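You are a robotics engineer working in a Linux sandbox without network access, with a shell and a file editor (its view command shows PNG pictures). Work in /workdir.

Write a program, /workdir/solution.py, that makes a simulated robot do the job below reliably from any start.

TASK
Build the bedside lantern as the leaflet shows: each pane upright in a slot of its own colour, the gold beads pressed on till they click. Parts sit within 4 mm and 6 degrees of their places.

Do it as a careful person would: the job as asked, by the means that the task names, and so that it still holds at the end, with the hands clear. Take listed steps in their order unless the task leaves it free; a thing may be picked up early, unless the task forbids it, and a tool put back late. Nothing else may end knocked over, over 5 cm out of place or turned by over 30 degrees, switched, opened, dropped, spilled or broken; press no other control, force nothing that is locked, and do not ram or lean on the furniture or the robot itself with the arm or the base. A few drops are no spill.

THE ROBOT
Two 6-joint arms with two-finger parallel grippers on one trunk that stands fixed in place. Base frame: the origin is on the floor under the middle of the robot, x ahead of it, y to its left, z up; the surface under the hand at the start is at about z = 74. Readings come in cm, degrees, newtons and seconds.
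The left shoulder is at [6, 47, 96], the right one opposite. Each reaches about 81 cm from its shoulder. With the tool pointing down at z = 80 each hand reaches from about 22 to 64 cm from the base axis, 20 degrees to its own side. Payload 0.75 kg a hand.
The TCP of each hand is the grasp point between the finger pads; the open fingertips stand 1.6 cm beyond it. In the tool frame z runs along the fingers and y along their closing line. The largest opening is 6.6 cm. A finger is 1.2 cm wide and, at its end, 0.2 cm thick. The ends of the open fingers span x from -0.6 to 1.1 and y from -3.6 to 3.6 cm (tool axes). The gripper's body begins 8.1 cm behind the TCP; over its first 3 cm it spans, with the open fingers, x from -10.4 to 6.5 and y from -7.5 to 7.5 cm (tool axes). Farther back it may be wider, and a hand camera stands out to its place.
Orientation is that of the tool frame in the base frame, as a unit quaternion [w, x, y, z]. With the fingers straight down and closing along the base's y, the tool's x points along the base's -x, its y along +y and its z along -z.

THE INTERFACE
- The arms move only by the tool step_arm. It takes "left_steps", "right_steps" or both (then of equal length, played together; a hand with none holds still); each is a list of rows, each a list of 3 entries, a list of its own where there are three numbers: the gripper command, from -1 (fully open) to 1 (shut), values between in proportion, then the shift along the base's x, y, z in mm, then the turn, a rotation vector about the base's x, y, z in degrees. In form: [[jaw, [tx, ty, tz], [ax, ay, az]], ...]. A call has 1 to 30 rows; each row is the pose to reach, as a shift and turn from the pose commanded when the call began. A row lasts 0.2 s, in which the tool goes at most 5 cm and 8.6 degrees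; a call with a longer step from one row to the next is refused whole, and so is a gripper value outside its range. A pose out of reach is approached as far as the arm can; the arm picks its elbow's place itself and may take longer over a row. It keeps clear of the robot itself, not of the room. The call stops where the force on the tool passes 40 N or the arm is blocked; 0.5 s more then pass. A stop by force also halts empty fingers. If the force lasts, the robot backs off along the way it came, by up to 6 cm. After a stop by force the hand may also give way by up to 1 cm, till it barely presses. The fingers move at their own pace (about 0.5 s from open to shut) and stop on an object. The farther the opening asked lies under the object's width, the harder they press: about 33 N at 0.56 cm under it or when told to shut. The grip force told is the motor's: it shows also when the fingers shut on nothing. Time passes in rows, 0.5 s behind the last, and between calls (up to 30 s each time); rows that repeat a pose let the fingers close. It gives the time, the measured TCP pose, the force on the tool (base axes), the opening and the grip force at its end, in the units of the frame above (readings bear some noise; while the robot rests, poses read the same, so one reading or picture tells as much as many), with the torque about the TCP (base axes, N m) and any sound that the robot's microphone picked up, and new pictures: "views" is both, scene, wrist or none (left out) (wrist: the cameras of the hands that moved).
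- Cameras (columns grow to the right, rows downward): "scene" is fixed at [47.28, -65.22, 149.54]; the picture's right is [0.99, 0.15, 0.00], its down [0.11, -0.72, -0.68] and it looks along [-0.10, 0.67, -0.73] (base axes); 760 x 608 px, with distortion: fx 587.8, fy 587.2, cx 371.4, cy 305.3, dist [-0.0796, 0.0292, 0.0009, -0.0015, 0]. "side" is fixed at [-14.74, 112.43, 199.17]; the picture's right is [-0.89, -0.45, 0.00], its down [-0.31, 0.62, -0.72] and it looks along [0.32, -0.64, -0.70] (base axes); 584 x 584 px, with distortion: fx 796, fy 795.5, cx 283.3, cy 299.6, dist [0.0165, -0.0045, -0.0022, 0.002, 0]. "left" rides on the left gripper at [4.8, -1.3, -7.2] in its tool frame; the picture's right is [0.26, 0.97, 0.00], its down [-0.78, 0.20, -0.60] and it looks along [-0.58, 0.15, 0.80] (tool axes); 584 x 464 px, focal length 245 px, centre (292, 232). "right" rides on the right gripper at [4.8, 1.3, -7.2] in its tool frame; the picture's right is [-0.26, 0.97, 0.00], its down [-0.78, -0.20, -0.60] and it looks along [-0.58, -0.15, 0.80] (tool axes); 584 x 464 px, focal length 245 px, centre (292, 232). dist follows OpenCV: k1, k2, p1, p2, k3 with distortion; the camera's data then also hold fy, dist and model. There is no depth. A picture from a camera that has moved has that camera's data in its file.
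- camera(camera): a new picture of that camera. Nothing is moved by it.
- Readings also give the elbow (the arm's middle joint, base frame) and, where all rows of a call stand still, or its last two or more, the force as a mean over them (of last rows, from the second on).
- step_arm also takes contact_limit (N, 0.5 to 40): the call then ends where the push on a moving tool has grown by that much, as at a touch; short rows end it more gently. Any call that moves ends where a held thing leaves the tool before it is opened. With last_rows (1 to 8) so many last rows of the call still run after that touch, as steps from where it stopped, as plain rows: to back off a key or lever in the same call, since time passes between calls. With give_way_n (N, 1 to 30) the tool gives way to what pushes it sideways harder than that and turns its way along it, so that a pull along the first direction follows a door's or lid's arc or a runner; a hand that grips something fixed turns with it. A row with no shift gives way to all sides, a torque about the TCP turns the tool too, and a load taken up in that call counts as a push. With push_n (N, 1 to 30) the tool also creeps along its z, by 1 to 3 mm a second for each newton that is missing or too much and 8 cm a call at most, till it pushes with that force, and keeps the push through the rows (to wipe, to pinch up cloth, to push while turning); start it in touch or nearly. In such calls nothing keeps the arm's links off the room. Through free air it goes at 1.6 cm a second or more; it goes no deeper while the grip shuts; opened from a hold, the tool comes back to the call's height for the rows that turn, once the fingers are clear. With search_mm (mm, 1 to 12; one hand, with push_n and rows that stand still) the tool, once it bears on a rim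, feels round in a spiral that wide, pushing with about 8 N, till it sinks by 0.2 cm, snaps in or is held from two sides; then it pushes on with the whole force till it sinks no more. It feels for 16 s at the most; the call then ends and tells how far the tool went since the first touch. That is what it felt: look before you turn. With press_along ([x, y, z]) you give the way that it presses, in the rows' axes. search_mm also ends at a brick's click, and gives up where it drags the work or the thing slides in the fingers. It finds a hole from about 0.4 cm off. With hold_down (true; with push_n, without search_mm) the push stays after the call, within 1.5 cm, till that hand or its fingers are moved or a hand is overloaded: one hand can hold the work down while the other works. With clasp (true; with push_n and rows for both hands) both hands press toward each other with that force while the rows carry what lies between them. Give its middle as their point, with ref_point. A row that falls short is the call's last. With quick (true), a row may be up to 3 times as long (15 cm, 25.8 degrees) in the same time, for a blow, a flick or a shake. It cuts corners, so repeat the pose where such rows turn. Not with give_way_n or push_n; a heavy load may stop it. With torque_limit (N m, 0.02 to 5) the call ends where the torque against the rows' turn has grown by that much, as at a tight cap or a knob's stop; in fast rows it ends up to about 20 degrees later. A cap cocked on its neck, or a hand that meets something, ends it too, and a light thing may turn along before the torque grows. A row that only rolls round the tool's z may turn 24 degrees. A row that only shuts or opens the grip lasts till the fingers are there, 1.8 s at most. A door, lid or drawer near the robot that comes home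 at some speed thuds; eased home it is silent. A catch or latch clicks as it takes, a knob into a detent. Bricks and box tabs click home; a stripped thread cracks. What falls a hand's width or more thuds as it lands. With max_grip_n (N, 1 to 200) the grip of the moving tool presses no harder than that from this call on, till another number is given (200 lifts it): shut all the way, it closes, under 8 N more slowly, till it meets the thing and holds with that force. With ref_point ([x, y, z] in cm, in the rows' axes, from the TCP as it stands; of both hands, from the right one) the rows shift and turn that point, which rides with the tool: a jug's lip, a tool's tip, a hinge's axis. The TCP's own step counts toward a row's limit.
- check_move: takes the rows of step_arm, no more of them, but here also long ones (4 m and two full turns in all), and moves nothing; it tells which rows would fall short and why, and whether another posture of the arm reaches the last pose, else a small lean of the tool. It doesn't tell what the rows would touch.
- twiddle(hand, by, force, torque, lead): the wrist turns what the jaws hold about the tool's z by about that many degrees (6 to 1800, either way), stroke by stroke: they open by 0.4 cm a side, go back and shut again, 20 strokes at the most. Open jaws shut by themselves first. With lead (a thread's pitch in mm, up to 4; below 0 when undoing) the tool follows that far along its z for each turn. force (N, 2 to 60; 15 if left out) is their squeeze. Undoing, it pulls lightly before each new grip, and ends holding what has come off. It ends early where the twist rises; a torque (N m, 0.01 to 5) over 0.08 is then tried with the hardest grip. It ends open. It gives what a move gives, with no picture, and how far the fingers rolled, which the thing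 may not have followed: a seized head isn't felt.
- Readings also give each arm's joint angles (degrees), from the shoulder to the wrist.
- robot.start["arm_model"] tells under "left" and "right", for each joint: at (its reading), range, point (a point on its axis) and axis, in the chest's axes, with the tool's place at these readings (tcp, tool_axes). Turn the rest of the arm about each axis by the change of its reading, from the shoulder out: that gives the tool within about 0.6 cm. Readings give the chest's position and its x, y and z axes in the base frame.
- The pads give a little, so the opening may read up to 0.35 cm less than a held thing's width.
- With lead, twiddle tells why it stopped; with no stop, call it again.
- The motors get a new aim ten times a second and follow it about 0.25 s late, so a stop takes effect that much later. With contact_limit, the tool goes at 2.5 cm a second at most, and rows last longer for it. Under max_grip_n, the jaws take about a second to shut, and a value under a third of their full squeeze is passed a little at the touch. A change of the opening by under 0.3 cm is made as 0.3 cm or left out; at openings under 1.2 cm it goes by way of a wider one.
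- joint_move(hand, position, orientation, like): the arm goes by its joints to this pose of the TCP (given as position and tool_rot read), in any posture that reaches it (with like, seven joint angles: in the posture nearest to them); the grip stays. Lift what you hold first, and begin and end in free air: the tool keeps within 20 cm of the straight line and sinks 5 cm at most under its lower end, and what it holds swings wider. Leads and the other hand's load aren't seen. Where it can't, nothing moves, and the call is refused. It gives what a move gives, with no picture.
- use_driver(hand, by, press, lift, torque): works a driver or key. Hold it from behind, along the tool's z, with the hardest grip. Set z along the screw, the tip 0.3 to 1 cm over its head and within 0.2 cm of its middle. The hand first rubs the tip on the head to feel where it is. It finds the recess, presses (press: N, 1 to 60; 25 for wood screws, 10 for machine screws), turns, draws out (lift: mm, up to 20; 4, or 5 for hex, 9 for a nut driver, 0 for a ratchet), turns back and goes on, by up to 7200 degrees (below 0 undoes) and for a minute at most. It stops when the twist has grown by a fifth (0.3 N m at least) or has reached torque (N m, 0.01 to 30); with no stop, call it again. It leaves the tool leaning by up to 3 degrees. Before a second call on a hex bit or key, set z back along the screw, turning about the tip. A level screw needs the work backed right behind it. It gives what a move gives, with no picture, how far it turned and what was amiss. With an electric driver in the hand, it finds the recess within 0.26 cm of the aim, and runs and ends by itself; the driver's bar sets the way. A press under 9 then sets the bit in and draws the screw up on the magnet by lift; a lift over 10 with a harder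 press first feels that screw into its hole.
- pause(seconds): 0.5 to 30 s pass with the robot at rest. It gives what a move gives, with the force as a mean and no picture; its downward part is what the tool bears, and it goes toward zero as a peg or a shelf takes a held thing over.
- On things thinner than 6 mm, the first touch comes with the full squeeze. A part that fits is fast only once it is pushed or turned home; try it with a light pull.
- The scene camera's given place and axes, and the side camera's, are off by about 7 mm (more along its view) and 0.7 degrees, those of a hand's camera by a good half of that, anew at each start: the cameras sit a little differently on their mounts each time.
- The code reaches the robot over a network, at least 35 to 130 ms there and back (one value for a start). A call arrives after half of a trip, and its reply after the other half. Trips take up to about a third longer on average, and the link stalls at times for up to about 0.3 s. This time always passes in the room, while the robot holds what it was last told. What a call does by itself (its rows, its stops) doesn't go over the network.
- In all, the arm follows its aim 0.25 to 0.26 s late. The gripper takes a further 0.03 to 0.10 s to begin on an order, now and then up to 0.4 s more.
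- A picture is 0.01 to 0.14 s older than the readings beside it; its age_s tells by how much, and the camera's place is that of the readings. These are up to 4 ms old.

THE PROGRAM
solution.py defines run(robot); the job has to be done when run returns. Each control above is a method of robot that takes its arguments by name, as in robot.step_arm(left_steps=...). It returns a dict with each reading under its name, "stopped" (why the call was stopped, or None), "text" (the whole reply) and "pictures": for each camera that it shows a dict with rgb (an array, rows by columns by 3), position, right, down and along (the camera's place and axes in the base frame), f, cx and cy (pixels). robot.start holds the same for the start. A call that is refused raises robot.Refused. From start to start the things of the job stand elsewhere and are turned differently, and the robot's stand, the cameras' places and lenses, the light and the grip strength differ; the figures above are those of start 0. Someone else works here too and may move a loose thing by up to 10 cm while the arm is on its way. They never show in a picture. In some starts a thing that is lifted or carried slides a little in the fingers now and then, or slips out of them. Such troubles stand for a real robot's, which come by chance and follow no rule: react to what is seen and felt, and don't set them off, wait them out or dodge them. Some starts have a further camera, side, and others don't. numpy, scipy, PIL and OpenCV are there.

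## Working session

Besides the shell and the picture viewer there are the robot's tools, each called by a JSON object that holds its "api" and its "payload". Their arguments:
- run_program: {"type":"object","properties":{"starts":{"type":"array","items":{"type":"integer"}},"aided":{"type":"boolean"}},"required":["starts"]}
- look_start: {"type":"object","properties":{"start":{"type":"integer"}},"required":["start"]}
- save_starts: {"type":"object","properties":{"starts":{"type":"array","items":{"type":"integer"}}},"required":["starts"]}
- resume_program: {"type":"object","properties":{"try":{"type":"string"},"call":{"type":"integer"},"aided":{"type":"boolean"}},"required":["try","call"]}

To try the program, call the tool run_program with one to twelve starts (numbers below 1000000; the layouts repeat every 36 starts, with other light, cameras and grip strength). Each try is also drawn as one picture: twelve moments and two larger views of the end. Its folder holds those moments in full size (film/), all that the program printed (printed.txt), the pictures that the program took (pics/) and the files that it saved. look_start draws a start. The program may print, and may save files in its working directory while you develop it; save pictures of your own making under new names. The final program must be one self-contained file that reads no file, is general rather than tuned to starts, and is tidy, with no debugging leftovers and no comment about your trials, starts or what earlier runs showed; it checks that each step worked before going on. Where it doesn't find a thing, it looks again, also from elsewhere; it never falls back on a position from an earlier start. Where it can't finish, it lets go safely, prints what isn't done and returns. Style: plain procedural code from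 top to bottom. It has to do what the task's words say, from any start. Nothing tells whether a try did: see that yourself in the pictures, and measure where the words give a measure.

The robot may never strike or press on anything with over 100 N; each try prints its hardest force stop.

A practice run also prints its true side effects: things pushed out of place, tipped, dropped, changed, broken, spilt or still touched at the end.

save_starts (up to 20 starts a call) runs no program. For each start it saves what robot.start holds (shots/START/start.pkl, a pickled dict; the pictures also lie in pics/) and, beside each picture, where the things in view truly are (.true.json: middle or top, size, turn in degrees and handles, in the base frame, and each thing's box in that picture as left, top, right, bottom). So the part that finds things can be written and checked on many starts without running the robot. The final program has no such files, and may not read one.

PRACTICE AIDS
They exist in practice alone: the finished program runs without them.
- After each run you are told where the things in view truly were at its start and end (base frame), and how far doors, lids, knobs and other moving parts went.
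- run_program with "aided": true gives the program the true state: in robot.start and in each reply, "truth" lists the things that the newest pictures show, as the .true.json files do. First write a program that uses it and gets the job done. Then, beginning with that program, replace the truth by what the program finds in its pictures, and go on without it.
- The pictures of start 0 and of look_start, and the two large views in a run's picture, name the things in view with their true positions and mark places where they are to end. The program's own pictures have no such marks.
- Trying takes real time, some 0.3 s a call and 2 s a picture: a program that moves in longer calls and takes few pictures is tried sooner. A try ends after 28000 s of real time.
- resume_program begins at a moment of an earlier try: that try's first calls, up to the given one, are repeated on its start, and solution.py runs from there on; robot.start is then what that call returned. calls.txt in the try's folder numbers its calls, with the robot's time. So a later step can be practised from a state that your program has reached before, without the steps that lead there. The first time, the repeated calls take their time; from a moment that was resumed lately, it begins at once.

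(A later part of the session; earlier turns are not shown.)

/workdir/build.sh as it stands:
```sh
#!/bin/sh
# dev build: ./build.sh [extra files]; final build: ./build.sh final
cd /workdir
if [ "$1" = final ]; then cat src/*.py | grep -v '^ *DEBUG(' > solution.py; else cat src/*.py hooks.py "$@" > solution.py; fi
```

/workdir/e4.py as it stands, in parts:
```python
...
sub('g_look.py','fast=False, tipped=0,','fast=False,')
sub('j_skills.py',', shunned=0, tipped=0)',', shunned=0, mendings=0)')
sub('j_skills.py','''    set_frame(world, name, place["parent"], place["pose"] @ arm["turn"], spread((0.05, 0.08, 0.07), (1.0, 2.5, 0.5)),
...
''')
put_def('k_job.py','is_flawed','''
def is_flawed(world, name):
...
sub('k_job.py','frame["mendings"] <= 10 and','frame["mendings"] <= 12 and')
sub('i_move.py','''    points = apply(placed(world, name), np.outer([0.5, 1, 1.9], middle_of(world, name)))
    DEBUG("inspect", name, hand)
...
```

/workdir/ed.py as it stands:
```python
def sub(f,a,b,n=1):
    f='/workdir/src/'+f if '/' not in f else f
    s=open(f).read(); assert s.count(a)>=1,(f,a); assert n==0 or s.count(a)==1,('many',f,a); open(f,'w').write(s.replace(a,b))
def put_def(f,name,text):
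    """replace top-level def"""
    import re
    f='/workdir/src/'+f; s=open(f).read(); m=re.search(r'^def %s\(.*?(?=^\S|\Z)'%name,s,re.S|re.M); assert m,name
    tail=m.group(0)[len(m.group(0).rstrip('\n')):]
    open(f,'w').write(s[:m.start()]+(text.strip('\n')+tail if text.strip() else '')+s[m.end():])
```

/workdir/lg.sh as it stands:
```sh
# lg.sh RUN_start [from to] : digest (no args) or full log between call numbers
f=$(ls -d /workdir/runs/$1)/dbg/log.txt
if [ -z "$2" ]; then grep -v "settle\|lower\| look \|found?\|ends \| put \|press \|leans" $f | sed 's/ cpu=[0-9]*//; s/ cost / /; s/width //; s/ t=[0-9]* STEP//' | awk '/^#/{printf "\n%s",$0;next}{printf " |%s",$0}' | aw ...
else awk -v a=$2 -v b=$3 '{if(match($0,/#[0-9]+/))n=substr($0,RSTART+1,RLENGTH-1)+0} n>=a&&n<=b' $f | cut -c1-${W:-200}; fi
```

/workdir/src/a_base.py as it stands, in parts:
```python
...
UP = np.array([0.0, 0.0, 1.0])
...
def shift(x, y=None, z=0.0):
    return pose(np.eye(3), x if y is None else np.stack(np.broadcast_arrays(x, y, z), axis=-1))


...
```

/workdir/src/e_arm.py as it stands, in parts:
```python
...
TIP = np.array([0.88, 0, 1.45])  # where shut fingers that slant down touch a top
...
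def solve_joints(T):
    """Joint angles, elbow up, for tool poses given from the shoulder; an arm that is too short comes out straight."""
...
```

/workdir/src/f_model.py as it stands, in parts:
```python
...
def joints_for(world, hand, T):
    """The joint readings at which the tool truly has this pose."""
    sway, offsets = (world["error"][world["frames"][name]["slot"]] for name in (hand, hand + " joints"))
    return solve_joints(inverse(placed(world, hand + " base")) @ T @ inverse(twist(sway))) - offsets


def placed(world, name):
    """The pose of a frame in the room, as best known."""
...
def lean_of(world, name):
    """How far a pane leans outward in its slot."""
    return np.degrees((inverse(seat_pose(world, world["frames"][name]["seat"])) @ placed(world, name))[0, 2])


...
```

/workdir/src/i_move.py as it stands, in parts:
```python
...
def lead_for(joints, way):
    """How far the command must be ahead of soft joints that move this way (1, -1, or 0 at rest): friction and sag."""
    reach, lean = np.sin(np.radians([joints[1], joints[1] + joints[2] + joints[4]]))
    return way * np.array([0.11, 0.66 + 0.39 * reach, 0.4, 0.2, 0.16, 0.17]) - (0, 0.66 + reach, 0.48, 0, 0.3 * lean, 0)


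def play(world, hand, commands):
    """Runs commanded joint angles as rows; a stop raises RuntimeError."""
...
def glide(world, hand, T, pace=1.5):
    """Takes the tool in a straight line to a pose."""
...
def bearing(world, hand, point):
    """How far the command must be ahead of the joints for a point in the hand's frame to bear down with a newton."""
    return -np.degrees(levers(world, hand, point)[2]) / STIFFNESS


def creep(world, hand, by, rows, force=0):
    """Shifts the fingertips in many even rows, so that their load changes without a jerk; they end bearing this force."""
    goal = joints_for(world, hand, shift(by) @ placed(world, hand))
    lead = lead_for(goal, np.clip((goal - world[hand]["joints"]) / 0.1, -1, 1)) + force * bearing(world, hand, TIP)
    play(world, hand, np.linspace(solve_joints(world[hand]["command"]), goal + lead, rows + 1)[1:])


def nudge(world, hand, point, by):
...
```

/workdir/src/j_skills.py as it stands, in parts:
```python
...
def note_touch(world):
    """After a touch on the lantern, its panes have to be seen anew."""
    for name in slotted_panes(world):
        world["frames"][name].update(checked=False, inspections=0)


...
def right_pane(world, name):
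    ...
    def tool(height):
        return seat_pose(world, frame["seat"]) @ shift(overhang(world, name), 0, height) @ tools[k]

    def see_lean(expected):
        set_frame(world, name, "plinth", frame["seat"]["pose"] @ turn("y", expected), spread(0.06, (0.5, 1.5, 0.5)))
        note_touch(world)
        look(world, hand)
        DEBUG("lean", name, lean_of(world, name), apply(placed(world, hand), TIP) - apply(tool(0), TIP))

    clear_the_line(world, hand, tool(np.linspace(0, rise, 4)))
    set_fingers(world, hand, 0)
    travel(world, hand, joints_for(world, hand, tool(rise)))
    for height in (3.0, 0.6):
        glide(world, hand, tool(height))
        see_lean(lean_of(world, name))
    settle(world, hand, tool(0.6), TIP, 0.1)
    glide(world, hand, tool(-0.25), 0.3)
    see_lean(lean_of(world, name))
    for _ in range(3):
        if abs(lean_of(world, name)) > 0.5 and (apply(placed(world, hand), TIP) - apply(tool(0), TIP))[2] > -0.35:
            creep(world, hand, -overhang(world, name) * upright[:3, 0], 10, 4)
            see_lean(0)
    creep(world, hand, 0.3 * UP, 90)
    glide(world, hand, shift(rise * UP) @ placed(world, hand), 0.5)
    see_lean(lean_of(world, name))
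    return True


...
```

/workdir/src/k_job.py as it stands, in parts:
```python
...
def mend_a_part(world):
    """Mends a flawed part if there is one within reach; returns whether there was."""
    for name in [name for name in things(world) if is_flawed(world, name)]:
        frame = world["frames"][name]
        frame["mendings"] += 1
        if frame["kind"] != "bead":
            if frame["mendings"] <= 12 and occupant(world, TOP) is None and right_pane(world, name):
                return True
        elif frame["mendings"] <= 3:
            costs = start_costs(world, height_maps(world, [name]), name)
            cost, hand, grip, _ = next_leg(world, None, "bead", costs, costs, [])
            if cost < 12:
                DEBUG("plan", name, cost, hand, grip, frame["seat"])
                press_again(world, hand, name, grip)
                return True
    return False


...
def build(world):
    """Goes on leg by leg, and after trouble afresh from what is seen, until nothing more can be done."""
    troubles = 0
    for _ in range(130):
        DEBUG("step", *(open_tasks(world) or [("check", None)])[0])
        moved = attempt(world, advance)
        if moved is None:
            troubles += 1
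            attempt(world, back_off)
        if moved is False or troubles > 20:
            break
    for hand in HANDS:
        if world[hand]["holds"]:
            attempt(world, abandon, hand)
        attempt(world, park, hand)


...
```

{"api": "resume_program", "payload": {"try": "042_start57", "call": 635, "aided": true}}

```text
start 57: the program ran to its end; ended at 1582 s after 321 calls; force stops 0; side effects: none; picture: runs/050_start57/film.png
truly, at the start (base frame, cm): lantern plinth middle [55.4, -5.7, 76.5], turned -89.0 degrees; electric candle middle [59.6, -25.6, 78.0], turned -22.0 degrees; lantern post middle [42.6, -20.9, 81.7], turned -89.0 degrees; lantern post middle [42.7, -25.3, 81.7], turned -89.0 degrees; lantern post middle [42.7, -29.7, 81.7], turned -89.0 degrees; lantern post middle [42.8, -34.1, 81.7], turned -89.0 degrees; lantern post middle [42.8, -38.5, 81.7], turned -89.0 degrees; lantern post middle [42.9, -42.9, 81.7], turned -89.0 degrees; green pane middle [45.2, 30.2, 80.4], turned -89.0 degrees; blue pane middle [45.4, 21.2, 80.4], turned -89.0 degrees; orange pane middle [45.5, 12.2, 80.4], turned -89.0 degrees; green pane middle [60.4, 21.4, 80.4], turned -89.0 degrees; blue pane middle [60.5, 12.4, 80.4], turned -89.0 degrees; orange pane middle [60.2, 30.4, 80.4], turned -89.0 degrees; lantern roof middle [63.6, -43.2, 77.4], turned -106.0 degrees; gold bead middle [43.3, 2.6, 75.4], turned 35.0 degrees
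truly, at the end (base frame, cm): lantern plinth middle [55.4, -5.6, 76.5], turned -89.0 degrees; electric candle middle [55.4, -5.6, 80.0], turned -8.0 degrees; lantern post middle [62.0, -1.6, 83.7], turned 10.0 degrees; lantern post middle [48.5, -1.9, 83.7], turned -54.0 degrees; lantern post middle [42.7, -29.7, 81.7], turned -89.0 degrees; lantern post middle [42.8, -34.1, 81.7], turned -89.0 degrees; lantern post middle [62.2, -9.4, 83.7], turned -145.0 degrees; lantern post middle [55.2, 2.2, 83.7], turned -143.0 degrees; green pane middle [51.9, 0.2, 82.4], turned 31.0 degrees; blue pane middle [61.6, -5.5, 82.4], turned 91.0 degrees; orange pane middle [52.1, -11.5, 82.4], turned 152.0 degrees; green pane middle [58.6, -11.0, 82.4], turned -149.0 degrees; blue pane middle [48.1, -5.8, 82.4], turned -89.0 degrees; orange pane middle [58.4, -0.2, 82.4], turned -29.0 degrees; lantern roof middle [63.6, -43.2, 77.4], turned -106.0 degrees; gold bead middle [43.3, 2.6, 75.4], turned 35.0 degrees
stance pane 3 right 0.5 [-0.81  0.11 -0.57]
plain 0:0.3>-0.8 0:0.4>0.7 0:0.4>0.2 0:-0.3>5.4 0:0.4>0.2 0:0.5>0.3
centre -4:-4.2>-4.2! 5:5.2>5.4! -3:-0.1>0.6 5:5.3>5.4! -2:-0.3>5.4 2:1.8>5.4!
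stance pane 4 right 1.4 [-0.69  0.53 -0.5 ]
plain 0:0.3>-0.3 0:0.0>-1.4 0:-0.0>-0.2 0:0.7>4.8 0:-1.4>-1.4!
centre -2:-0.4>4.8 5:4.6>4.8! 3:2.6>4.7! -2:0.3>-1.3 -3:-5.1>-5.1!
```

```bash
cd /workdir && python3 - <<'E'
from ed import *
put_def('i_move.py','creep','''
def creep(world, hand, by, rows, force=0):
    """Shifts the fingertips in even rows: bearing down with this force all the way or, with none, easing off by degrees."""
    joints, goal = world[hand]["joints"], joints_for(world, hand, shift(by) @ placed(world, hand))
    lead = lead_for(goal, np.clip((goal - joints) / 0.1, -1, 1)) + force * bearing(world, hand, TIP)
    play(world, hand, np.linspace(joints + lead if force else solve_joints(world[hand]["command"]), goal + lead, rows))
''')
sub('j_skills.py','''    creep(world, hand, 0.3 * UP, 90)
    glide(world, hand, shift(rise * UP) @ placed(world, hand), 0.5)
    see_lean(lean_of(world, name))
''','''    creep(world, hand, 0.5 * UP, 90)
    see_lean(lean_of(world, name))
    glide(world, hand, tool(rise))
    note_touch(world)
''')
sub('j_skills.py','tool(-0.25), 0.3)','tool(-0.2), 0.3)')
sub('k_job.py','frame["mendings"] <= 12','frame["mendings"] <= 25')
sub('k_job.py','range(130)','range(160)')
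E
grep -h -B4 "Trouble" runs/049*/dbg/log.txt runs/042*/dbg/log.txt | grep -v "settle\|ends" | cut -c1-200; grep -c "not where\|no longer" runs/042*/dbg/log.txt | tr '\n' ' '
```

```text
  #1005 look right n8 mean 0.56
   #1007 step_arm: stopped in row 6 (right hand): the held thing left the tool; the commanded pose is now the measured one
Trouble: stopped in row 6 (right hand): the held thing left the tool; the commanded pose is now the measured one.
--
    found? plinth right 0.24 0.32/111 [55.4  -5.29 74.64]
  #1225 look right n5 mean 0.52 bead 2 0.73/58 d[-0.   -0.04 -0.09] sd 0.05 LOW plinth 0.25/95
  #1227 look right n2 mean 0.60 bead 2 0.71/55 d[-0.    0.03 -0.01] sd 0.52
  #1228 look right n2 mean 0.60 bead 2 0.71/55 d[ 0.01 -0.01 -0.01] sd 0.52
Trouble: the part or its place has shifted.
--
 plan bead 2 cost 0.38 left width 1.75 tilt 30 -> pin0
  #650 look left  n9 mean 0.54 LOW bead 2 0.13/63
Trouble: the bead is not where it was.
--
   leans t= 958   0.2/?  1.2/? -0.3/? -0.2/?  0.2/? -0.1/?
  #643 look scene n17 mean 0.54
 plan bead 1 cost 0.74 right width 1.75 tilt 52 -> pin3
  #649 look right n4 mean 0.42 LOW bead 1 0.00/40
Trouble: the bead is not where it was.
--
  #823 look left  n2 mean 0.40 LOW bead 5 0.37/64
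  #825 look left  n2 mean 0.35 LOW bead 5 0.31/70
Trouble: the bead is not where it was.
runs/042_start50/dbg/log.txt:0 runs/042_start53/dbg/log.txt:0 runs/042_start54/dbg/log.txt:1 runs/042_start55/dbg/log.txt:0 runs/042_start56/dbg/log.txt:0 runs/042_start57/dbg/log.txt:0 runs/042_start58/dbg/log.txt:1 runs/042_start59/dbg/log.txt:0 runs/042_start60/dbg/log.txt:0 runs/042_start61/dbg/log.txt:1 runs/042_start63/dbg/log.txt:0 runs/042_start78/dbg/log.txt:1 
```

```bash
cd /workdir && for f in runs/*/dbg/log.txt; do grep -B14 "step_arm: stopped.*left the tool\|Trouble: the .* is not in the fingers" $f | grep "plan\|left the tool\|not in the fingers" | grep -v "^Trouble: stopped" | cut -c1-90 | sed "s|^|${f:5:12} |"; done | head -40; ls runs/*/dbg/log.txt | wc -l
```

```text
017_start1/d  plan bead 0 cost 0.58 right width 1.75 tilt 45 -> pin5
017_start1/d Trouble: the bead is not in the fingers.
017_start9/d  plan bead 5 cost 0.63 right width 1.75 tilt 45 -> pin5
017_start9/d Trouble: the bead is not in the fingers.
049_start57/  plan roof cost 0.30 right width 2.17 tilt 45 -> top
049_start57/    #1007 step_arm: stopped in row 6 (right hand): the held thing left the tool; the comman
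67
```

```bash
cd /workdir && sh lg.sh 049_start57 995 1030 | cut -c1-170 | head -50; sh lg.sh 049_start57 1212 1240 | cut -c1-170 | grep -v "settle\|ends"; grep -h "left the tool" runs/*/printed.txt runs/*/dbg/log.txt | wc -l
```

```text
  #995 look left  n18 mean 0.64
 put post 2 [ 0.02  0.03 -0.01  0.   -0.14 -0.  ] plinth [-0.09  0.04  0.01  0.15  0.16  0.38]
#995 t=1697 cpu=24 STEP roof top
   leans t=1697  -0.1/?  0.2/?  0.3/?  0.2/? -0.2/?  0.2/?
  #996 look scene n19 mean 0.61 LOW post 1 0.35/13
 plan roof cost 0.30 right width 2.17 tilt 45 -> top
  #1000 look right n11 mean 0.61
    settle [-0.21  0.14 -0.57]
  #1002 look right n9 mean 0.55
    settle [-0.19  0.07 -0.23]
    settle [-0.05 -0.02 -0.04]
  #1005 look right n8 mean 0.56
    settle [-0.12  0.01 -0.13]
   #1007 step_arm: stopped in row 6 (right hand): the held thing left the tool; the commanded pose is now the measured one
Trouble: stopped in row 6 (right hand): the held thing left the tool; the commanded pose is now the measured one.
#1007 t=1712 cpu=25 STEP roof top
   leans t=1712  -0.3/?  0.4/?  0.3/?  0.4/? -0.2/?  0.1/?
  #1008 look scene n18 mean 0.62
  #1013 look scene n20 mean 0.63
    found? roof side  0.70 0.73/184 [ 64.1  -42.72  77.46]
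  #1014 look side  n21 mean 0.58 LOW post 3 0.16/21 LOW post 2 0.34/30
 plan roof cost 0.30 right width 2.17 tilt 45 -> top
    ends bead 5 right [-0.94  0.   10.    0.42] 3.9
  #1018 look right n10 mean 0.57 LOW bead 5 0.36/13
    settle [0.12 0.05 0.2 ]
  #1020 look right n9 mean 0.53
    settle [-0.22  0.09 -0.32]
    settle [ 0.23 -0.05  0.21]
  #1023 look right n8 mean 0.58
    settle [-0.07 -0.01 -0.13]
    ends bead 5 right [-0.94  0.   10.    0.49] 3.9
  #1026 look right n12 mean 0.56 roof 0.59/133 d[ 0.01  0.04 -0.01] sd 0.06 LOW pane 0 0.26/34 LOW bead 5 0.36/14
  #1029 look right n2 mean 0.54 roof 0.41/127 d[-0.11 -0.1  -0.56] sd 0.12
  #1030 look left  n17 mean 0.51 roof 0.51/184 d[ 0.26  0.02 -0.07] sd 0.07 LOW pane 1 0.36/23 LOW pane 4 0.15/37 LOW pane 0 0.27/22
    settle [0.09 0.04 0.15]
  #1212 look left  n3 mean 0.54 LOW roof 0.36/126
  #1213 look right n7 mean 0.50 LOW post 3 0.05/20
 put bead 1 [-0.   -0.02 -0.01 -0.23 -1.02  0.01] plinth [-0.01 -0.    0.03 -0.01  0.15  0.21]
#1213 t=2008 cpu=39 STEP bead pin1
   leans t=2008  -0.3/?  0.2/? -0.1/?  0.6/? -0.0/?  0.1/?
  #1214 look scene n10 mean 0.57
 plan bead 2 cost 7.02 right width 2.37 tilt -180 -> spare[ -8. -35.   1.]
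    found? plinth right 0.21 0.30/84 [55.39 -5.32 74.65]
  #1218 look right n5 mean 0.51 LOW plinth 0.19/78
  #1220 look right n4 mean 0.57
  #1222 look right n4 mean 0.57
    found? plinth right 0.24 0.32/111 [55.4  -5.29 74.64]
  #1225 look right n5 mean 0.52 bead 2 0.73/58 d[-0.   -0.04 -0.09] sd 0.05 LOW plinth 0.25/95
  #1227 look right n2 mean 0.60 bead 2 0.71/55 d[-0.    0.03 -0.01] sd 0.52
  #1228 look right n2 mean 0.60 bead 2 0.71/55 d[ 0.01 -0.01 -0.01] sd 0.52
Trouble: the part or its place has shifted.
#1228 t=2031 cpu=43 STEP bead pin1
   leans t=2031  -0.3/?  0.2/? -0.1/?  0.6/? -0.0/?  0.1/?
  #1229 look scene n10 mean 0.55 bead 2 0.64/8 d[-0.08 -0.    0.01] sd 0.25
  #1234 look scene n16 mean 0.55 bead 2 0.41/13 d[-0.04  0.03  0.03] sd 0.13
  #1235 look side  n14 mean 0.50 bead 2 0.00/0 d[-0.03 -0.   -0.01] sd 0.12 LOW post 3 0.20/19
  #1237 look right n2 mean 0.59 bead 2 0.70/56 d[ 0.01 -0.   -0.03] sd 0.52
  #1238 look right n2 mean 0.61 bead 2 0.74/54 d[ 0.01 -0.01 -0.01] sd 0.52
2
```

```bash
cd /workdir && ./build.sh && python3 -c "import ast;ast.parse(open('solution.py').read())"
```

```text
(no output)
```

{"api": "run_program", "payload": {"starts": [64,65,66,67,68,69,70,72,73,74,79,98]}}

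```text
start 64: the program ran to its end; ended at 1264 s after 770 calls; force stops 0; side effects: none; picture: runs/051_start64/film.png
truly, at the start (base frame, cm): lantern plinth middle [55.6, 9.5, 76.5], turned -89.0 degrees; electric candle middle [63.8, -4.9, 78.0], turned -89.0 degrees; lantern post middle [42.8, -5.7, 81.7], turned -89.0 degrees; lantern post middle [42.8, -10.1, 81.7], turned -89.0 degrees; lantern post middle [42.9, -14.5, 81.7], turned -89.0 degrees; lantern post middle [42.9, -18.9, 81.7], turned -89.0 degrees; lantern post middle [43.0, -23.3, 81.7], turned -89.0 degrees; lantern post middle [43.0, -27.7, 81.7], turned -89.0 degrees; green pane middle [45.4, 45.4, 80.4], turned -89.0 degrees; blue pane middle [45.5, 36.4, 80.4], turned -89.0 degrees; orange pane middle [45.6, 27.4, 80.4], turned -89.0 degrees; green pane middle [60.5, 36.5, 80.4], turned -89.0 degrees; blue pane middle [60.6, 27.5, 80.4], turned -89.0 degrees; orange pane middle [60.4, 45.5, 80.4], turned -89.0 degrees; lantern roof middle [61.3, -23.3, 77.4], turned 93.0 degrees; gold bead middle [56.5, 34.1, 75.4], turned 42.0 degrees
truly, at the end (base frame, cm): lantern plinth middle [55.6, 9.5, 76.5], turned -89.0 degrees; electric candle middle [55.5, 9.4, 80.0], turned -104.0 degrees; lantern post middle [55.6, 1.6, 83.7], turned -104.0 degrees; lantern post middle [62.4, 5.6, 83.7], turned -101.0 degrees; lantern post middle [62.3, 13.5, 83.7], turned -46.0 degrees; lantern post middle [55.4, 17.3, 83.7], turned -120.0 degrees; lantern post middle [48.9, 5.5, 83.7], turned -150.0 degrees; lantern post middle [48.8, 13.3, 83.7], turned -173.0 degrees; green pane middle [52.0, 15.3, 82.4], turned -149.0 degrees; blue pane middle [62.3, 9.6, 82.4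], turned 91.0 degrees; orange pane middle [58.9, 15.3, 82.4], turned -30.0 degrees; green pane middle [59.0, 3.6, 82.4], turned -149.0 degrees; blue pane middle [48.8, 9.4, 82.4], turned -89.0 degrees; orange pane middle [52.2, 3.6, 82.4], turned 150.0 degrees; lantern roof middle [55.5, 9.4, 91.3], turned 30.0 degrees; gold bead middle [56.5, 34.1, 75.4], turned 42.0 degrees
Not done: bead, bead, bead, bead, bead, bead.
END t=1264 cpu=114 calls=770

start 65: the program ran to its end; ended at 1634 s after 1023 calls; force stops 0; side effects: none; picture: runs/051_start65/film.png
truly, at the start (base frame, cm): lantern plinth middle [46.5, 3.0, 76.5], turned -90.0 degrees; electric candle middle [53.2, -12.4, 78.0], turned 72.0 degrees; lantern post middle [33.5, -12.0, 81.7], turned -90.0 degrees; lantern post middle [33.5, -16.4, 81.7], turned -90.0 degrees; lantern post middle [33.5, -20.8, 81.7], turned -90.0 degrees; lantern post middle [33.5, -25.2, 81.7], turned -90.0 degrees; lantern post middle [33.5, -29.6, 81.7], turned -90.0 degrees; lantern post middle [33.5, -34.0, 81.7], turned -90.0 degrees; green pane middle [36.8, 39.0, 80.4], turned -90.0 degrees; blue pane middle [36.8, 30.0, 80.4], turned -90.0 degrees; orange pane middle [36.8, 21.0, 80.4], turned -90.0 degrees; green pane middle [51.8, 30.0, 80.4], turned -90.0 degrees; blue pane middle [51.8, 21.0, 80.4], turned -90.0 degrees; orange pane middle [51.8, 39.0, 80.4], turned -90.0 degrees; lantern roof middle [48.5, -26.5, 77.4], turned -90.0 degrees; gold bead middle [28.4, 2.6, 75.4], turned 106.0 degrees
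truly, at the end (base frame, cm): lantern plinth middle [46.5, 3.0, 76.5], turned -90.0 degrees; electric candle middle [46.6, 3.0, 80.0], turned 72.0 degrees; lantern post middle [53.3, -0.9, 83.7], turned -177.0 degrees; lantern post middle [53.3, 6.9, 83.7], turned -74.0 degrees; lantern post middle [46.5, 10.8, 83.7], turned -132.0 degrees; lantern post middle [39.8, -0.9, 83.7], turned -149.0 degrees; lantern post middle [39.7, 6.9, 83.7], turned -138.0 degrees; lantern post middle [46.5, -4.8, 83.7], turned -138.0 degrees; green pane middle [43.2, 8.9, 82.4], turned -150.0 degrees; blue pane middle [39.7, 3.1, 82.4], turned -90.0 degrees; orange pane middle [49.9, 8.9, 82.4], turned -30.0 degrees; green pane middle [49.8, -2.9, 82.4], turned -150.0 degrees; blue pane middle [53.3, 3.0, 82.4], turned -90.0 degrees; orange pane middle [43.1, -2.8, 82.4], turned -30.0 degrees; lantern roof middle [46.6, 3.0, 91.3], turned -150.0 degrees; gold bead middle [39.8, -0.9, 90.2], turned 173.0 degrees
Not done: orange pane.
END t=1634 cpu=66 calls=1023

start 66: the program ran to its end; ended at 2063 s after 1259 calls; force stops 0; side effects: none; picture: runs/051_start66/film.png
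truly, at the start (base frame, cm): lantern plinth middle [56.5, 8.0, 76.5], turned -90.0 degrees; electric candle middle [61.4, -10.7, 78.0], turned -161.0 degrees; lantern post middle [43.5, -7.0, 81.7], turned -90.0 degrees; lantern post middle [43.5, -11.4, 81.7], turned -90.0 degrees; lantern post middle [43.5, -15.8, 81.7], turned -90.0 degrees; lantern post middle [43.5, -20.2, 81.7], turned -90.0 degrees; lantern post middle [43.5, -24.6, 81.7], turned -90.0 degrees; lantern post middle [43.5, -29.0, 81.7], turned -90.0 degrees; green pane middle [46.8, 44.0, 80.4], turned -90.0 degrees; blue pane middle [46.8, 35.0, 80.4], turned -90.0 degrees; orange pane middle [46.8, 26.0, 80.4], turned -90.0 degrees; green pane middle [61.8, 35.0, 80.4], turned -90.0 degrees; blue pane middle [61.8, 26.0, 80.4], turned -90.0 degrees; orange pane middle [61.8, 44.0, 80.4], turned -90.0 degrees; lantern roof middle [62.0, -27.1, 77.4], turned -165.0 degrees; gold bead middle [45.4, 18.7, 75.4], turned -40.0 degrees
truly, at the end (base frame, cm): lantern plinth middle [56.6, 8.1, 76.5], turned -89.0 degrees; electric candle middle [56.7, 8.1, 80.0], turned 170.0 degrees; lantern post middle [56.6, 0.3, 83.7], turned 16.0 degrees; lantern post middle [63.4, 4.3, 83.7], turned -80.0 degrees; lantern post middle [63.3, 12.1, 83.7], turned -58.0 degrees; lantern post middle [49.9, 4.2, 83.7], turned 11.0 degrees; lantern post middle [56.5, 15.9, 83.7], turned 35.0 degrees; lantern post middle [49.8, 11.9, 83.7], turned 21.0 degrees; green pane middle [53.2, 14.0, 82.4], turned -150.0 degrees; blue pane middle [63.3, 8.1, 82.4], turned -90.0 degrees; orange pane middle [60.0, 13.9, 82.4], turned -29.0 degrees; green pane middle [60.0, 2.3, 82.4], turned -149.0 degrees; blue pane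 middle [49.9, 8.0, 82.4], turned -90.0 degrees; orange pane middle [53.3, 2.2, 82.4], turned -29.0 degrees; lantern roof middle [56.7, 8.1, 91.3], turned 150.0 degrees; gold bead middle [56.5, 15.9, 90.2], turned -127.0 degrees
The lantern is built.
END t=2062 cpu=83 calls=1259

start 67: the program ran to its end; ended at 5437 s after 2501 calls; force stops 0; side effects: none; picture: runs/051_start67/film.png
truly, at the start (base frame, cm): lantern plinth middle [46.5, 8.0, 76.5], turned -90.0 degrees; electric candle middle [48.4, -5.7, 78.0], turned 76.0 degrees; lantern post middle [33.5, -7.0, 81.7], turned -90.0 degrees; lantern post middle [33.5, -11.4, 81.7], turned -90.0 degrees; lantern post middle [33.5, -15.8, 81.7], turned -90.0 degrees; lantern post middle [33.5, -20.2, 81.7], turned -90.0 degrees; lantern post middle [33.5, -24.6, 81.7], turned -90.0 degrees; lantern post middle [33.5, -29.0, 81.7], turned -90.0 degrees; green pane middle [36.8, 44.0, 80.4], turned -90.0 degrees; blue pane middle [36.8, 35.0, 80.4], turned -90.0 degrees; orange pane middle [36.8, 26.0, 80.4], turned -90.0 degrees; green pane middle [51.8, 35.0, 80.4], turned -90.0 degrees; blue pane middle [51.8, 26.0, 80.4], turned -90.0 degrees; orange pane middle [51.8, 44.0, 80.4], turned -90.0 degrees; lantern roof middle [46.3, -24.3, 77.4], turned 104.0 degrees; gold bead middle [40.4, -6.3, 75.4], turned 73.0 degrees
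truly, at the end (base frame, cm): lantern plinth middle [46.5, 8.0, 76.5], turned -90.0 degrees; lantern post middle [39.7, 11.9, 83.7], turned -72.0 degrees; lantern post middle [46.5, 0.2, 83.7], turned -78.0 degrees; lantern post middle [46.5, 15.8, 83.7], turned 12.0 degrees; lantern post middle [53.3, 11.9, 83.7], turned 30.0 degrees; green pane middle [43.1, 13.8, 82.4], turned 30.0 degrees; blue pane middle [39.7, 8.1, 82.4], turned -90.0 degrees; orange pane middle [49.8, 13.8, 82.4], turned -30.0 degrees; orange pane middle [43.2, 2.2, 82.4], turned 150.0 degrees; lantern roof middle [46.5, 8.0, 91.2], turned -150.0 degrees; gold bead middle [40.4, -6.3, 75.4], turned 73.0 degrees; gold bead middle [30.0, 6.9, 75.4], turned -56.0 degrees; gold bead middle [35.4, 5.8, 75.4], turned -13.0 degrees; gold bead middle [53.2, 4.0, 90.2], turned 68.0 degrees; gold bead middle [28.8, -2.7, 75.4], turned -34.0 degrees
END by dev stop

start 68: the program ran to its end; ended at 1394 s after 960 calls; force stops 0; side effects: none; picture: runs/051_start68/film.png
truly, at the start (base frame, cm): lantern plinth middle [55.1, 3.8, 76.5], turned -91.0 degrees; electric candle middle [66.0, -10.6, 78.0], turned 10.0 degrees; lantern post middle [41.9, -11.0, 81.7], turned -91.0 degrees; lantern post middle [41.9, -15.4, 81.7], turned -91.0 degrees; lantern post middle [41.8, -19.8, 81.7], turned -91.0 degrees; lantern post middle [41.8, -24.2, 81.7], turned -91.0 degrees; lantern post middle [41.7, -28.6, 81.7], turned -91.0 degrees; lantern post middle [41.7, -33.0, 81.7], turned -91.0 degrees; green pane middle [45.7, 39.9, 80.4], turned -91.0 degrees; blue pane middle [45.6, 30.9, 80.4], turned -91.0 degrees; orange pane middle [45.5, 21.9, 80.4], turned -91.0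 degrees; green pane middle [60.6, 30.8, 80.4], turned -91.0 degrees; blue pane middle [60.5, 21.8, 80.4], turned -91.0 degrees; orange pane middle [60.7, 39.8, 80.4], turned -91.0 degrees; lantern roof middle [63.5, -33.1, 77.4], turned -4.0 degrees; gold bead middle [39.1, 23.5, 75.4], turned 90.0 degrees
truly, at the end (base frame, cm): lantern plinth middle [55.0, 3.8, 76.5], turned -91.0 degrees; electric candle middle [55.1, 3.8, 80.0], turned 54.0 degrees; lantern post middle [61.8, -0.1, 83.7], turned 13.0 degrees; lantern post middle [55.0, -4.0, 83.7], turned 15.0 degrees; lantern post middle [48.3, 7.8, 83.7], turned 14.0 degrees; lantern post middle [55.1, 11.6, 83.7], turned -61.0 degrees; lantern post middle [61.9, 7.7, 83.7], turned -32.0 degrees; lantern post middle [48.2, 0.0, 83.7], turned -150.0 degrees; green pane middle [51.7, 9.7, 82.4], turned 29.0 degrees; blue pane middle [61.8, 3.8, 82.4], turned -91.0 degrees; orange pane middle [58.5, 9.6, 82.4], turned -31.0 degrees; green pane middle [58.3, -2.1, 82.4], turned -150.0 degrees; blue pane middle [48.2, 3.9, 82.4], turned -90.0 degrees; orange pane middle [51.6, -2.0, 82.4], turned -30.0 degrees; lantern roof middle [55.0, 3.9, 91.3], turned -30.0 degrees; gold bead middle [61.9, 7.7, 90.2], turned 82.0 degrees
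The lantern is built.
END t=1394 cpu=60 calls=960

start 69: the program ran to its end; ended at 1334 s after 889 calls; force stops 0; side effects: none; picture: runs/051_start69/film.png
truly, at the start (base frame, cm): lantern plinth middle [51.5, 3.0, 76.5], turned -90.0 degrees; electric candle middle [54.0, -12.3, 78.0], turned -119.0 degrees; lantern post middle [38.5, -12.0, 81.7], turned -90.0 degrees; lantern post middle [38.5, -16.4, 81.7], turned -90.0 degrees; lantern post middle [38.5, -20.8, 81.7], turned -90.0 degrees; lantern post middle [38.5, -25.2, 81.7], turned -90.0 degrees; lantern post middle [38.5, -29.6, 81.7], turned -90.0 degrees; lantern post middle [38.5, -34.0, 81.7], turned -90.0 degrees; green pane middle [41.8, 39.0, 80.4], turned -90.0 degrees; blue pane middle [41.8, 30.0, 80.4], turned -90.0 degrees; orange pane middle [41.8, 21.0, 80.4], turned -90.0 degrees; green pane middle [56.8, 30.0, 80.4], turned -90.0 degrees; blue pane middle [56.8, 21.0, 80.4], turned -90.0 degrees; orange pane middle [56.8, 39.0, 80.4], turned -90.0 degrees; lantern roof middle [53.1, -28.9, 77.4], turned -36.0 degrees; gold bead middle [36.2, 21.8, 75.4], turned 59.0 degrees
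truly, at the end (base frame, cm): lantern plinth middle [51.5, 3.0, 76.5], turned -90.0 degrees; electric candle middle [51.4, 2.9, 80.0], turned -90.0 degrees; lantern post middle [58.3, -0.9, 83.7], turned -177.0 degrees; lantern post middle [51.5, 10.8, 83.7], turned -120.0 degrees; lantern post middle [44.8, 6.9, 83.7], turned -15.0 degrees; lantern post middle [58.3, 6.9, 83.7], turned -75.0 degrees; lantern post middle [51.5, -4.8, 83.7], turned 0.0 degrees; lantern post middle [44.7, -0.9, 83.7], turned 0.0 degrees; green pane middle [48.1, 8.9, 82.4], turned 30.0 degrees; blue pane middle [44.7, 3.0, 82.4], turned -90.0 degrees; orange pane middle [54.8, 8.8, 82.4], turned -30.0 degrees; green pane middle [54.9, -2.8, 82.4], turned -150.0 degrees; blue pane middle [58.2, 3.0, 82.4], turned -90.0 degrees; orange pane middle [48.1, -2.8, 82.4], turned -30.0 degrees; lantern roof middle [51.5, 3.0, 91.2], turned -90.0 degrees; gold bead middle [44.8, 6.9, 90.2], turned 52.0 degrees
The lantern is built.
END t=1334 cpu=55 calls=889

start 70: the program ran to its end; ended at 1588 s after 1010 calls; force stops 0; side effects: none; picture: runs/051_start70/film.png
truly, at the start (base frame, cm): lantern plinth middle [56.5, 3.0, 76.5], turned -90.0 degrees; electric candle middle [64.5, -11.5, 78.0], turned -90.0 degrees; lantern post middle [43.5, -12.0, 81.7], turned -90.0 degrees; lantern post middle [43.5, -16.4, 81.7], turned -90.0 degrees; lantern post middle [43.5, -20.8, 81.7], turned -90.0 degrees; lantern post middle [43.5, -25.2, 81.7], turned -90.0 degrees; lantern post middle [43.5, -29.6, 81.7], turned -90.0 degrees; lantern post middle [43.5, -34.0, 81.7], turned -90.0 degrees; green pane middle [46.8, 39.0, 80.4], turned -90.0 degrees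; blue pane middle [46.8, 30.0, 80.4], turned -90.0 degrees; orange pane middle [46.8, 21.0, 80.4], turned -90.0 degrees; green pane middle [61.8, 30.0, 80.4], turned -90.0 degrees; blue pane middle [61.8, 21.0, 80.4], turned -90.0 degrees; orange pane middle [61.8, 39.0, 80.4], turned -90.0 degrees; lantern roof middle [63.6, -29.5, 77.4], turned -10.0 degrees; gold bead middle [43.3, 7.9, 75.4], turned 45.0 degrees
truly, at the end (base frame, cm): lantern plinth middle [56.5, 3.0, 76.5], turned -90.0 degrees; electric candle middle [56.4, 3.0, 80.0], turned -59.0 degrees; lantern post middle [63.3, -0.9, 83.7], turned 13.0 degrees; lantern post middle [63.3, 6.9, 83.7], turned -60.0 degrees; lantern post middle [56.5, -4.8, 83.7], turned -15.0 degrees; lantern post middle [56.5, 10.8, 83.7], turned 76.0 degrees; lantern post middle [49.8, -0.9, 83.7], turned -166.0 degrees; lantern post middle [49.8, 6.9, 83.7], turned -148.0 degrees; green pane middle [53.1, 8.9, 82.4], turned 30.0 degrees; blue pane middle [63.2, 3.1, 82.4], turned -90.0 degrees; orange pane middle [53.1, -2.9, 82.4], turned -30.0 degrees; green pane middle [59.8, -2.8, 82.4], turned -150.0 degrees; blue pane middle [49.7, 3.0, 82.4], turned -90.0 degrees; orange pane middle [59.8, 8.9, 82.4], turned 150.0 degrees; lantern roof middle [56.6, 3.1, 91.2], turned -30.0 degrees; gold bead middle [63.3, -0.9, 90.2], turned 21.0 degrees
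Not done: green pane.
END t=1588 cpu=61 calls=1010

start 72: the program ran to its end; ended at 1458 s after 1001 calls; force stops 0; side effects: none; picture: runs/051_start72/film.png
truly, at the start (base frame, cm): lantern plinth middle [51.5, 3.0, 76.5], turned -90.0 degrees; electric candle middle [55.8, -11.8, 78.0], turned 30.0 degrees; lantern post middle [38.5, -12.0, 81.7], turned -90.0 degrees; lantern post middle [38.5, -16.4, 81.7], turned -90.0 degrees; lantern post middle [38.5, -20.8, 81.7], turned -90.0 degrees; lantern post middle [38.5, -25.2, 81.7], turned -90.0 degrees; lantern post middle [38.5, -29.6, 81.7], turned -90.0 degrees; lantern post middle [38.5, -34.0, 81.7], turned -90.0 degrees; green pane middle [41.8, 39.0, 80.4], turned -90.0 degrees; blue pane middle [41.8, 30.0, 80.4], turned -90.0 degrees; orange pane middle [41.8, 21.0, 80.4], turned -90.0 degrees; green pane middle [56.8, 30.0, 80.4], turned -90.0 degrees; blue pane middle [56.8, 21.0, 80.4], turned -90.0 degrees; orange pane middle [56.8, 39.0, 80.4], turned -90.0 degrees; lantern roof middle [56.7, -28.8, 77.4], turned -178.0 degrees; gold bead middle [32.6, 23.6, 75.4], turned 2.0 degrees
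truly, at the end (base frame, cm): lantern plinth middle [51.5, 3.0, 76.5], turned -90.0 degrees; electric candle middle [51.4, 2.9, 80.0], turned 45.0 degrees; lantern post middle [58.3, -0.9, 83.7], turned -14.0 degrees; lantern post middle [51.5, 10.8, 83.7], turned -121.0 degrees; lantern post middle [44.8, 6.9, 83.7], turned -15.0 degrees; lantern post middle [51.5, -4.8, 83.7], turned 3.0 degrees; lantern post middle [58.3, 6.9, 83.7], turned -46.0 degrees; lantern post middle [44.7, -0.9, 83.7], turned 1.0 degrees; blue pane middle [44.7, 3.0, 82.4], turned -90.0 degrees; orange pane middle [54.8, 8.8, 82.4], turned -30.0 degrees; green pane middle [55.0, -2.8, 82.4], turned -150.0 degrees; orange pane middle [48.1, -2.9, 82.4], turned -30.0 degrees; lantern roof middle [51.6, 3.0, 91.2], turned -90.0 degrees; gold bead middle [51.5, 10.8, 90.2], turned 98.0 degrees; gold bead middle [58.3, 6.9, 90.2], turned 127.0 degrees; gold bead middle [58.3, -0.9, 90.2], turned -39.0 degrees
The lantern is built.
END t=1458 cpu=64 calls=1001

start 73: the program ran to its end; ended at 1328 s after 893 calls; force stops 0; side effects: none; picture: runs/051_start73/film.png
truly, at the start (base frame, cm): lantern plinth middle [51.0, 3.6, 76.5], turned -91.0 degrees; electric candle middle [54.7, -15.4, 78.0], turned 102.0 degrees; lantern post middle [37.7, -11.1, 81.7], turned -91.0 degrees; lantern post middle [37.6, -15.5, 81.7], turned -91.0 degrees; lantern post middle [37.6, -19.9, 81.7], turned -91.0 degrees; lantern post middle [37.5, -24.3, 81.7], turned -91.0 degrees; lantern post middle [37.4, -28.7, 81.7], turned -91.0 degrees; lantern post middle [37.3, -33.1, 81.7], turned -91.0 degrees; green pane middle [42.0, 39.8, 80.4], turned -91.0 degrees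; blue pane middle [41.8, 30.8, 80.4], turned -91.0 degrees; orange pane middle [41.7, 21.8, 80.4], turned -91.0 degrees; green pane middle [56.8, 30.5, 80.4], turned -91.0 degrees; blue pane middle [56.6, 21.5, 80.4], turned -91.0 degrees; orange pane middle [57.0, 39.5, 80.4], turned -91.0 degrees; lantern roof middle [55.6, -29.9, 77.4], turned 94.0 degrees; gold bead middle [47.4, 25.4, 75.4], turned -65.0 degrees
truly, at the end (base frame, cm): lantern plinth middle [51.0, 3.6, 76.5], turned -91.0 degrees; electric candle middle [51.0, 3.7, 80.0], turned 133.0 degrees; lantern post middle [57.7, -0.5, 83.7], turned -15.0 degrees; lantern post middle [44.3, 7.6, 83.7], turned -1.0 degrees; lantern post middle [51.2, 11.4, 83.7], turned -1.0 degrees; lantern post middle [57.9, 7.4, 83.7], turned -89.0 degrees; lantern post middle [50.9, -4.2, 83.7], turned -1.0 degrees; lantern post middle [44.2, -0.2, 83.7], turned -10.0 degrees; green pane middle [47.8, 9.5, 82.4], turned 29.0 degrees; blue pane middle [44.2, 3.8, 82.4], turned -91.0 degrees; orange pane middle [54.5, 9.4, 82.4], turned -31.0 degrees; green pane middle [54.3, -2.3, 82.4], turned -151.0 degrees; blue pane middle [57.8, 3.4, 82.4], turned -91.0 degrees; orange pane middle [47.5, -2.2, 82.4], turned 149.0 degrees; lantern roof middle [51.0, 3.6, 91.2], turned -151.0 degrees; gold bead middle [57.9, 7.4, 90.2], turned 141.0 degrees
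The lantern is built.
END t=1328 cpu=55 calls=893

start 74: the program ran to its end; ended at 1449 s after 997 calls; force stops 0; side effects: none; picture: runs/051_start74/film.png
truly, at the start (base frame, cm): lantern plinth middle [56.4, 4.6, 76.5], turned -91.0 degrees; electric candle middle [66.0, -10.8, 78.0], turned -85.0 degrees; lantern post middle [43.1, -10.2, 81.7], turned -91.0 degrees; lantern post middle [43.0, -14.6, 81.7], turned -91.0 degrees; lantern post middle [42.9, -19.0, 81.7], turned -91.0 degrees; lantern post middle [42.8, -23.4, 81.7], turned -91.0 degrees; lantern post middle [42.7, -27.8, 81.7], turned -91.0 degrees; lantern post middle [42.7, -32.2, 81.7], turned -91.0 degrees; green pane middle [47.3, 40.8, 80.4], turned -91.0 degrees; blue pane middle [47.1, 31.8, 80.4], turned -91.0 degrees; orange pane middle [47.0, 22.8, 80.4], turned -91.0 degrees; green pane middle [62.1, 31.5, 80.4], turned -91.0 degrees; blue pane middle [62.0, 22.5, 80.4], turned -91.0 degrees; orange pane middle [62.3, 40.5, 80.4], turned -91.0 degrees; lantern roof middle [59.6, -31.8, 77.4], turned -118.0 degrees; gold bead middle [34.4, 2.9, 74.8], turned -151.0 degrees
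truly, at the end (base frame, cm): lantern plinth middle [56.3, 4.5, 76.5], turned -91.0 degrees; lantern post middle [63.1, 0.5, 83.7], turned 13.0 degrees; lantern post middle [63.2, 8.3, 83.7], turned -61.0 degrees; lantern post middle [49.7, 8.5, 83.7], turned 28.0 degrees; lantern post middle [56.3, -3.3, 83.7], turned 14.0 degrees; lantern post middle [49.5, 0.7, 83.7], turned -150.0 degrees; lantern post middle [56.5, 12.3, 83.7], turned -61.0 degrees; green pane middle [53.1, 10.4, 82.4], turned 29.0 degrees; blue pane middle [49.6, 4.6, 82.4], turned -91.0 degrees; orange pane middle [52.9, -1.3, 82.4], turned 149.0 degrees; green pane middle [59.7, -1.4, 82.4], turned -151.0 degrees; lantern roof middle [56.4, 4.5, 91.3], turned -151.0 degrees; gold bead middle [56.5, 12.3, 90.2], turned -23.0 degrees; gold bead middle [56.3, -3.3, 90.2], turned 172.0 degrees; gold bead middle [63.1, 0.5, 90.2], turned -144.0 degrees; gold bead middle [49.5, 0.7, 90.2], turned -127.0 degrees
The lantern is built.
END t=1449 cpu=64 calls=997

start 79: the program ran to its end; ended at 1395 s after 962 calls; force stops 0; side effects: none; picture: runs/051_start79/film.png
truly, at the start (base frame, cm): lantern plinth middle [56.5, -2.0, 76.5], turned -90.0 degrees; electric candle middle [58.9, -16.9, 78.0], turned 177.0 degrees; lantern post middle [43.5, -17.0, 81.7], turned -90.0 degrees; lantern post middle [43.5, -21.4, 81.7], turned -90.0 degrees; lantern post middle [43.5, -25.8, 81.7], turned -90.0 degrees; lantern post middle [43.5, -30.2, 81.7], turned -90.0 degrees; lantern post middle [43.5, -34.6, 81.7], turned -90.0 degrees; lantern post middle [43.5, -39.0, 81.7], turned -90.0 degrees; green pane middle [46.8, 34.0, 80.4], turned -90.0 degrees; blue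 pane middle [46.8, 25.0, 80.4], turned -90.0 degrees; orange pane middle [46.8, 16.0, 80.4], turned -90.0 degrees; green pane middle [61.8, 25.0, 80.4], turned -90.0 degrees; blue pane middle [61.8, 16.0, 80.4], turned -90.0 degrees; orange pane middle [61.8, 34.0, 80.4], turned -90.0 degrees; lantern roof middle [58.8, -34.8, 77.4], turned -113.0 degrees; gold bead middle [37.3, 15.4, 75.4], turned 17.0 degrees
truly, at the end (base frame, cm): lantern plinth middle [56.5, -2.0, 76.5], turned -90.0 degrees; electric candle middle [56.5, -2.0, 80.0], turned -152.0 degrees; lantern post middle [63.2, 1.9, 83.7], turned -75.0 degrees; lantern post middle [63.3, -5.9, 83.7], turned 15.0 degrees; lantern post middle [49.7, 1.9, 83.7], turned -13.0 degrees; lantern post middle [56.5, -9.8, 83.7], turned 0.0 degrees; lantern post middle [49.8, -6.0, 83.7], turned 15.0 degrees; lantern post middle [56.4, 5.8, 83.7], turned -152.0 degrees; green pane middle [53.1, 3.9, 82.4], turned -149.0 degrees; blue pane middle [63.2, -2.0, 82.4], turned 90.0 degrees; orange pane middle [59.9, 3.8, 82.4], turned -30.0 degrees; green pane middle [59.9, -7.9, 82.4], turned -150.0 degrees; blue pane middle [49.7, -2.0, 82.4], turned -90.0 degrees; orange pane middle [53.1, -7.9, 82.4], turned -30.0 degrees; lantern roof middle [56.6, -2.0, 91.3], turned -30.0 degrees; gold bead middle [56.4, 5.8, 90.2], turned 68.0 degrees
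The lantern is built.
END t=1395 cpu=59 calls=962

start 98: the program ran to its end; ended at 1516 s after 1088 calls; force stops 0; side effects: none; picture: runs/051_start98/film.png
truly, at the start (base frame, cm): lantern plinth middle [62.2, -7.3, 76.5], turned 3.0 degrees; electric candle middle [72.1, -20.4, 78.0], turned 104.0 degrees; lantern post middle [48.0, -20.5, 81.7], turned -91.0 degrees; lantern post middle [47.9, -24.9, 81.7], turned -91.0 degrees; lantern post middle [47.8, -29.3, 81.7], turned -91.0 degrees; lantern post middle [47.7, -33.7, 81.7], turned -91.0 degrees; lantern post middle [47.6, -38.0, 81.7], turned -91.0 degrees; lantern post middle [47.5, -42.4, 81.7], turned -91.0 degrees; green pane middle [52.5, 30.5, 80.4], turned -91.0 degrees; blue pane middle [52.2, 21.5, 80.4], turned -91.0 degrees; orange pane middle [52.0, 12.5, 80.4], turned -91.0 degrees; green pane middle [67.2, 21.1, 80.4], turned -91.0 degrees; blue pane middle [67.0, 12.1, 80.4], turned -91.0 degrees; orange pane middle [67.4, 30.1, 80.4], turned -91.0 degrees; lantern roof middle [64.3, -39.0, 77.4], turned -91.0 degrees; gold bead middle [48.2, 0.3, 75.4], turned -60.0 degrees
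truly, at the end (base frame, cm): lantern plinth middle [59.5, -6.3, 76.5], turned 9.0 degrees; electric candle middle [59.5, -6.4, 80.0], turned 98.0 degrees; lantern post middle [67.2, -5.1, 83.7], turned 8.0 degrees; lantern post middle [62.4, 0.9, 83.7], turned 3.0 degrees; lantern post middle [54.7, -0.2, 83.7], turned 23.0 degrees; lantern post middle [64.4, -12.4, 83.7], turned -8.0 degrees; lantern post middle [56.7, -13.6, 83.7], turned 10.0 degrees; lantern post middle [51.8, -7.5, 83.7], turned 24.0 degrees; green pane middle [64.8, -2.1, 82.4], turned -52.0 degrees; blue pane middle [58.6, 0.4, 82.4], turned -172.0 degrees; orange pane middle [65.7, -8.8, 82.4], turned -112.0 degrees; green pane middle [54.2, -10.5, 82.4], turned -51.0 degrees; blue pane middle [60.6, -13.0, 82.4], turned -172.0 degrees; orange pane middle [53.2, -3.8, 82.4], turned -112.0 degrees; lantern roof middle [59.6, -6.3, 91.3], turned 8.0 degrees; gold bead middle [44.4, 9.5, 75.4], turned 178.0 degrees
Not done: bead.
END t=1516 cpu=76 calls=1088
```

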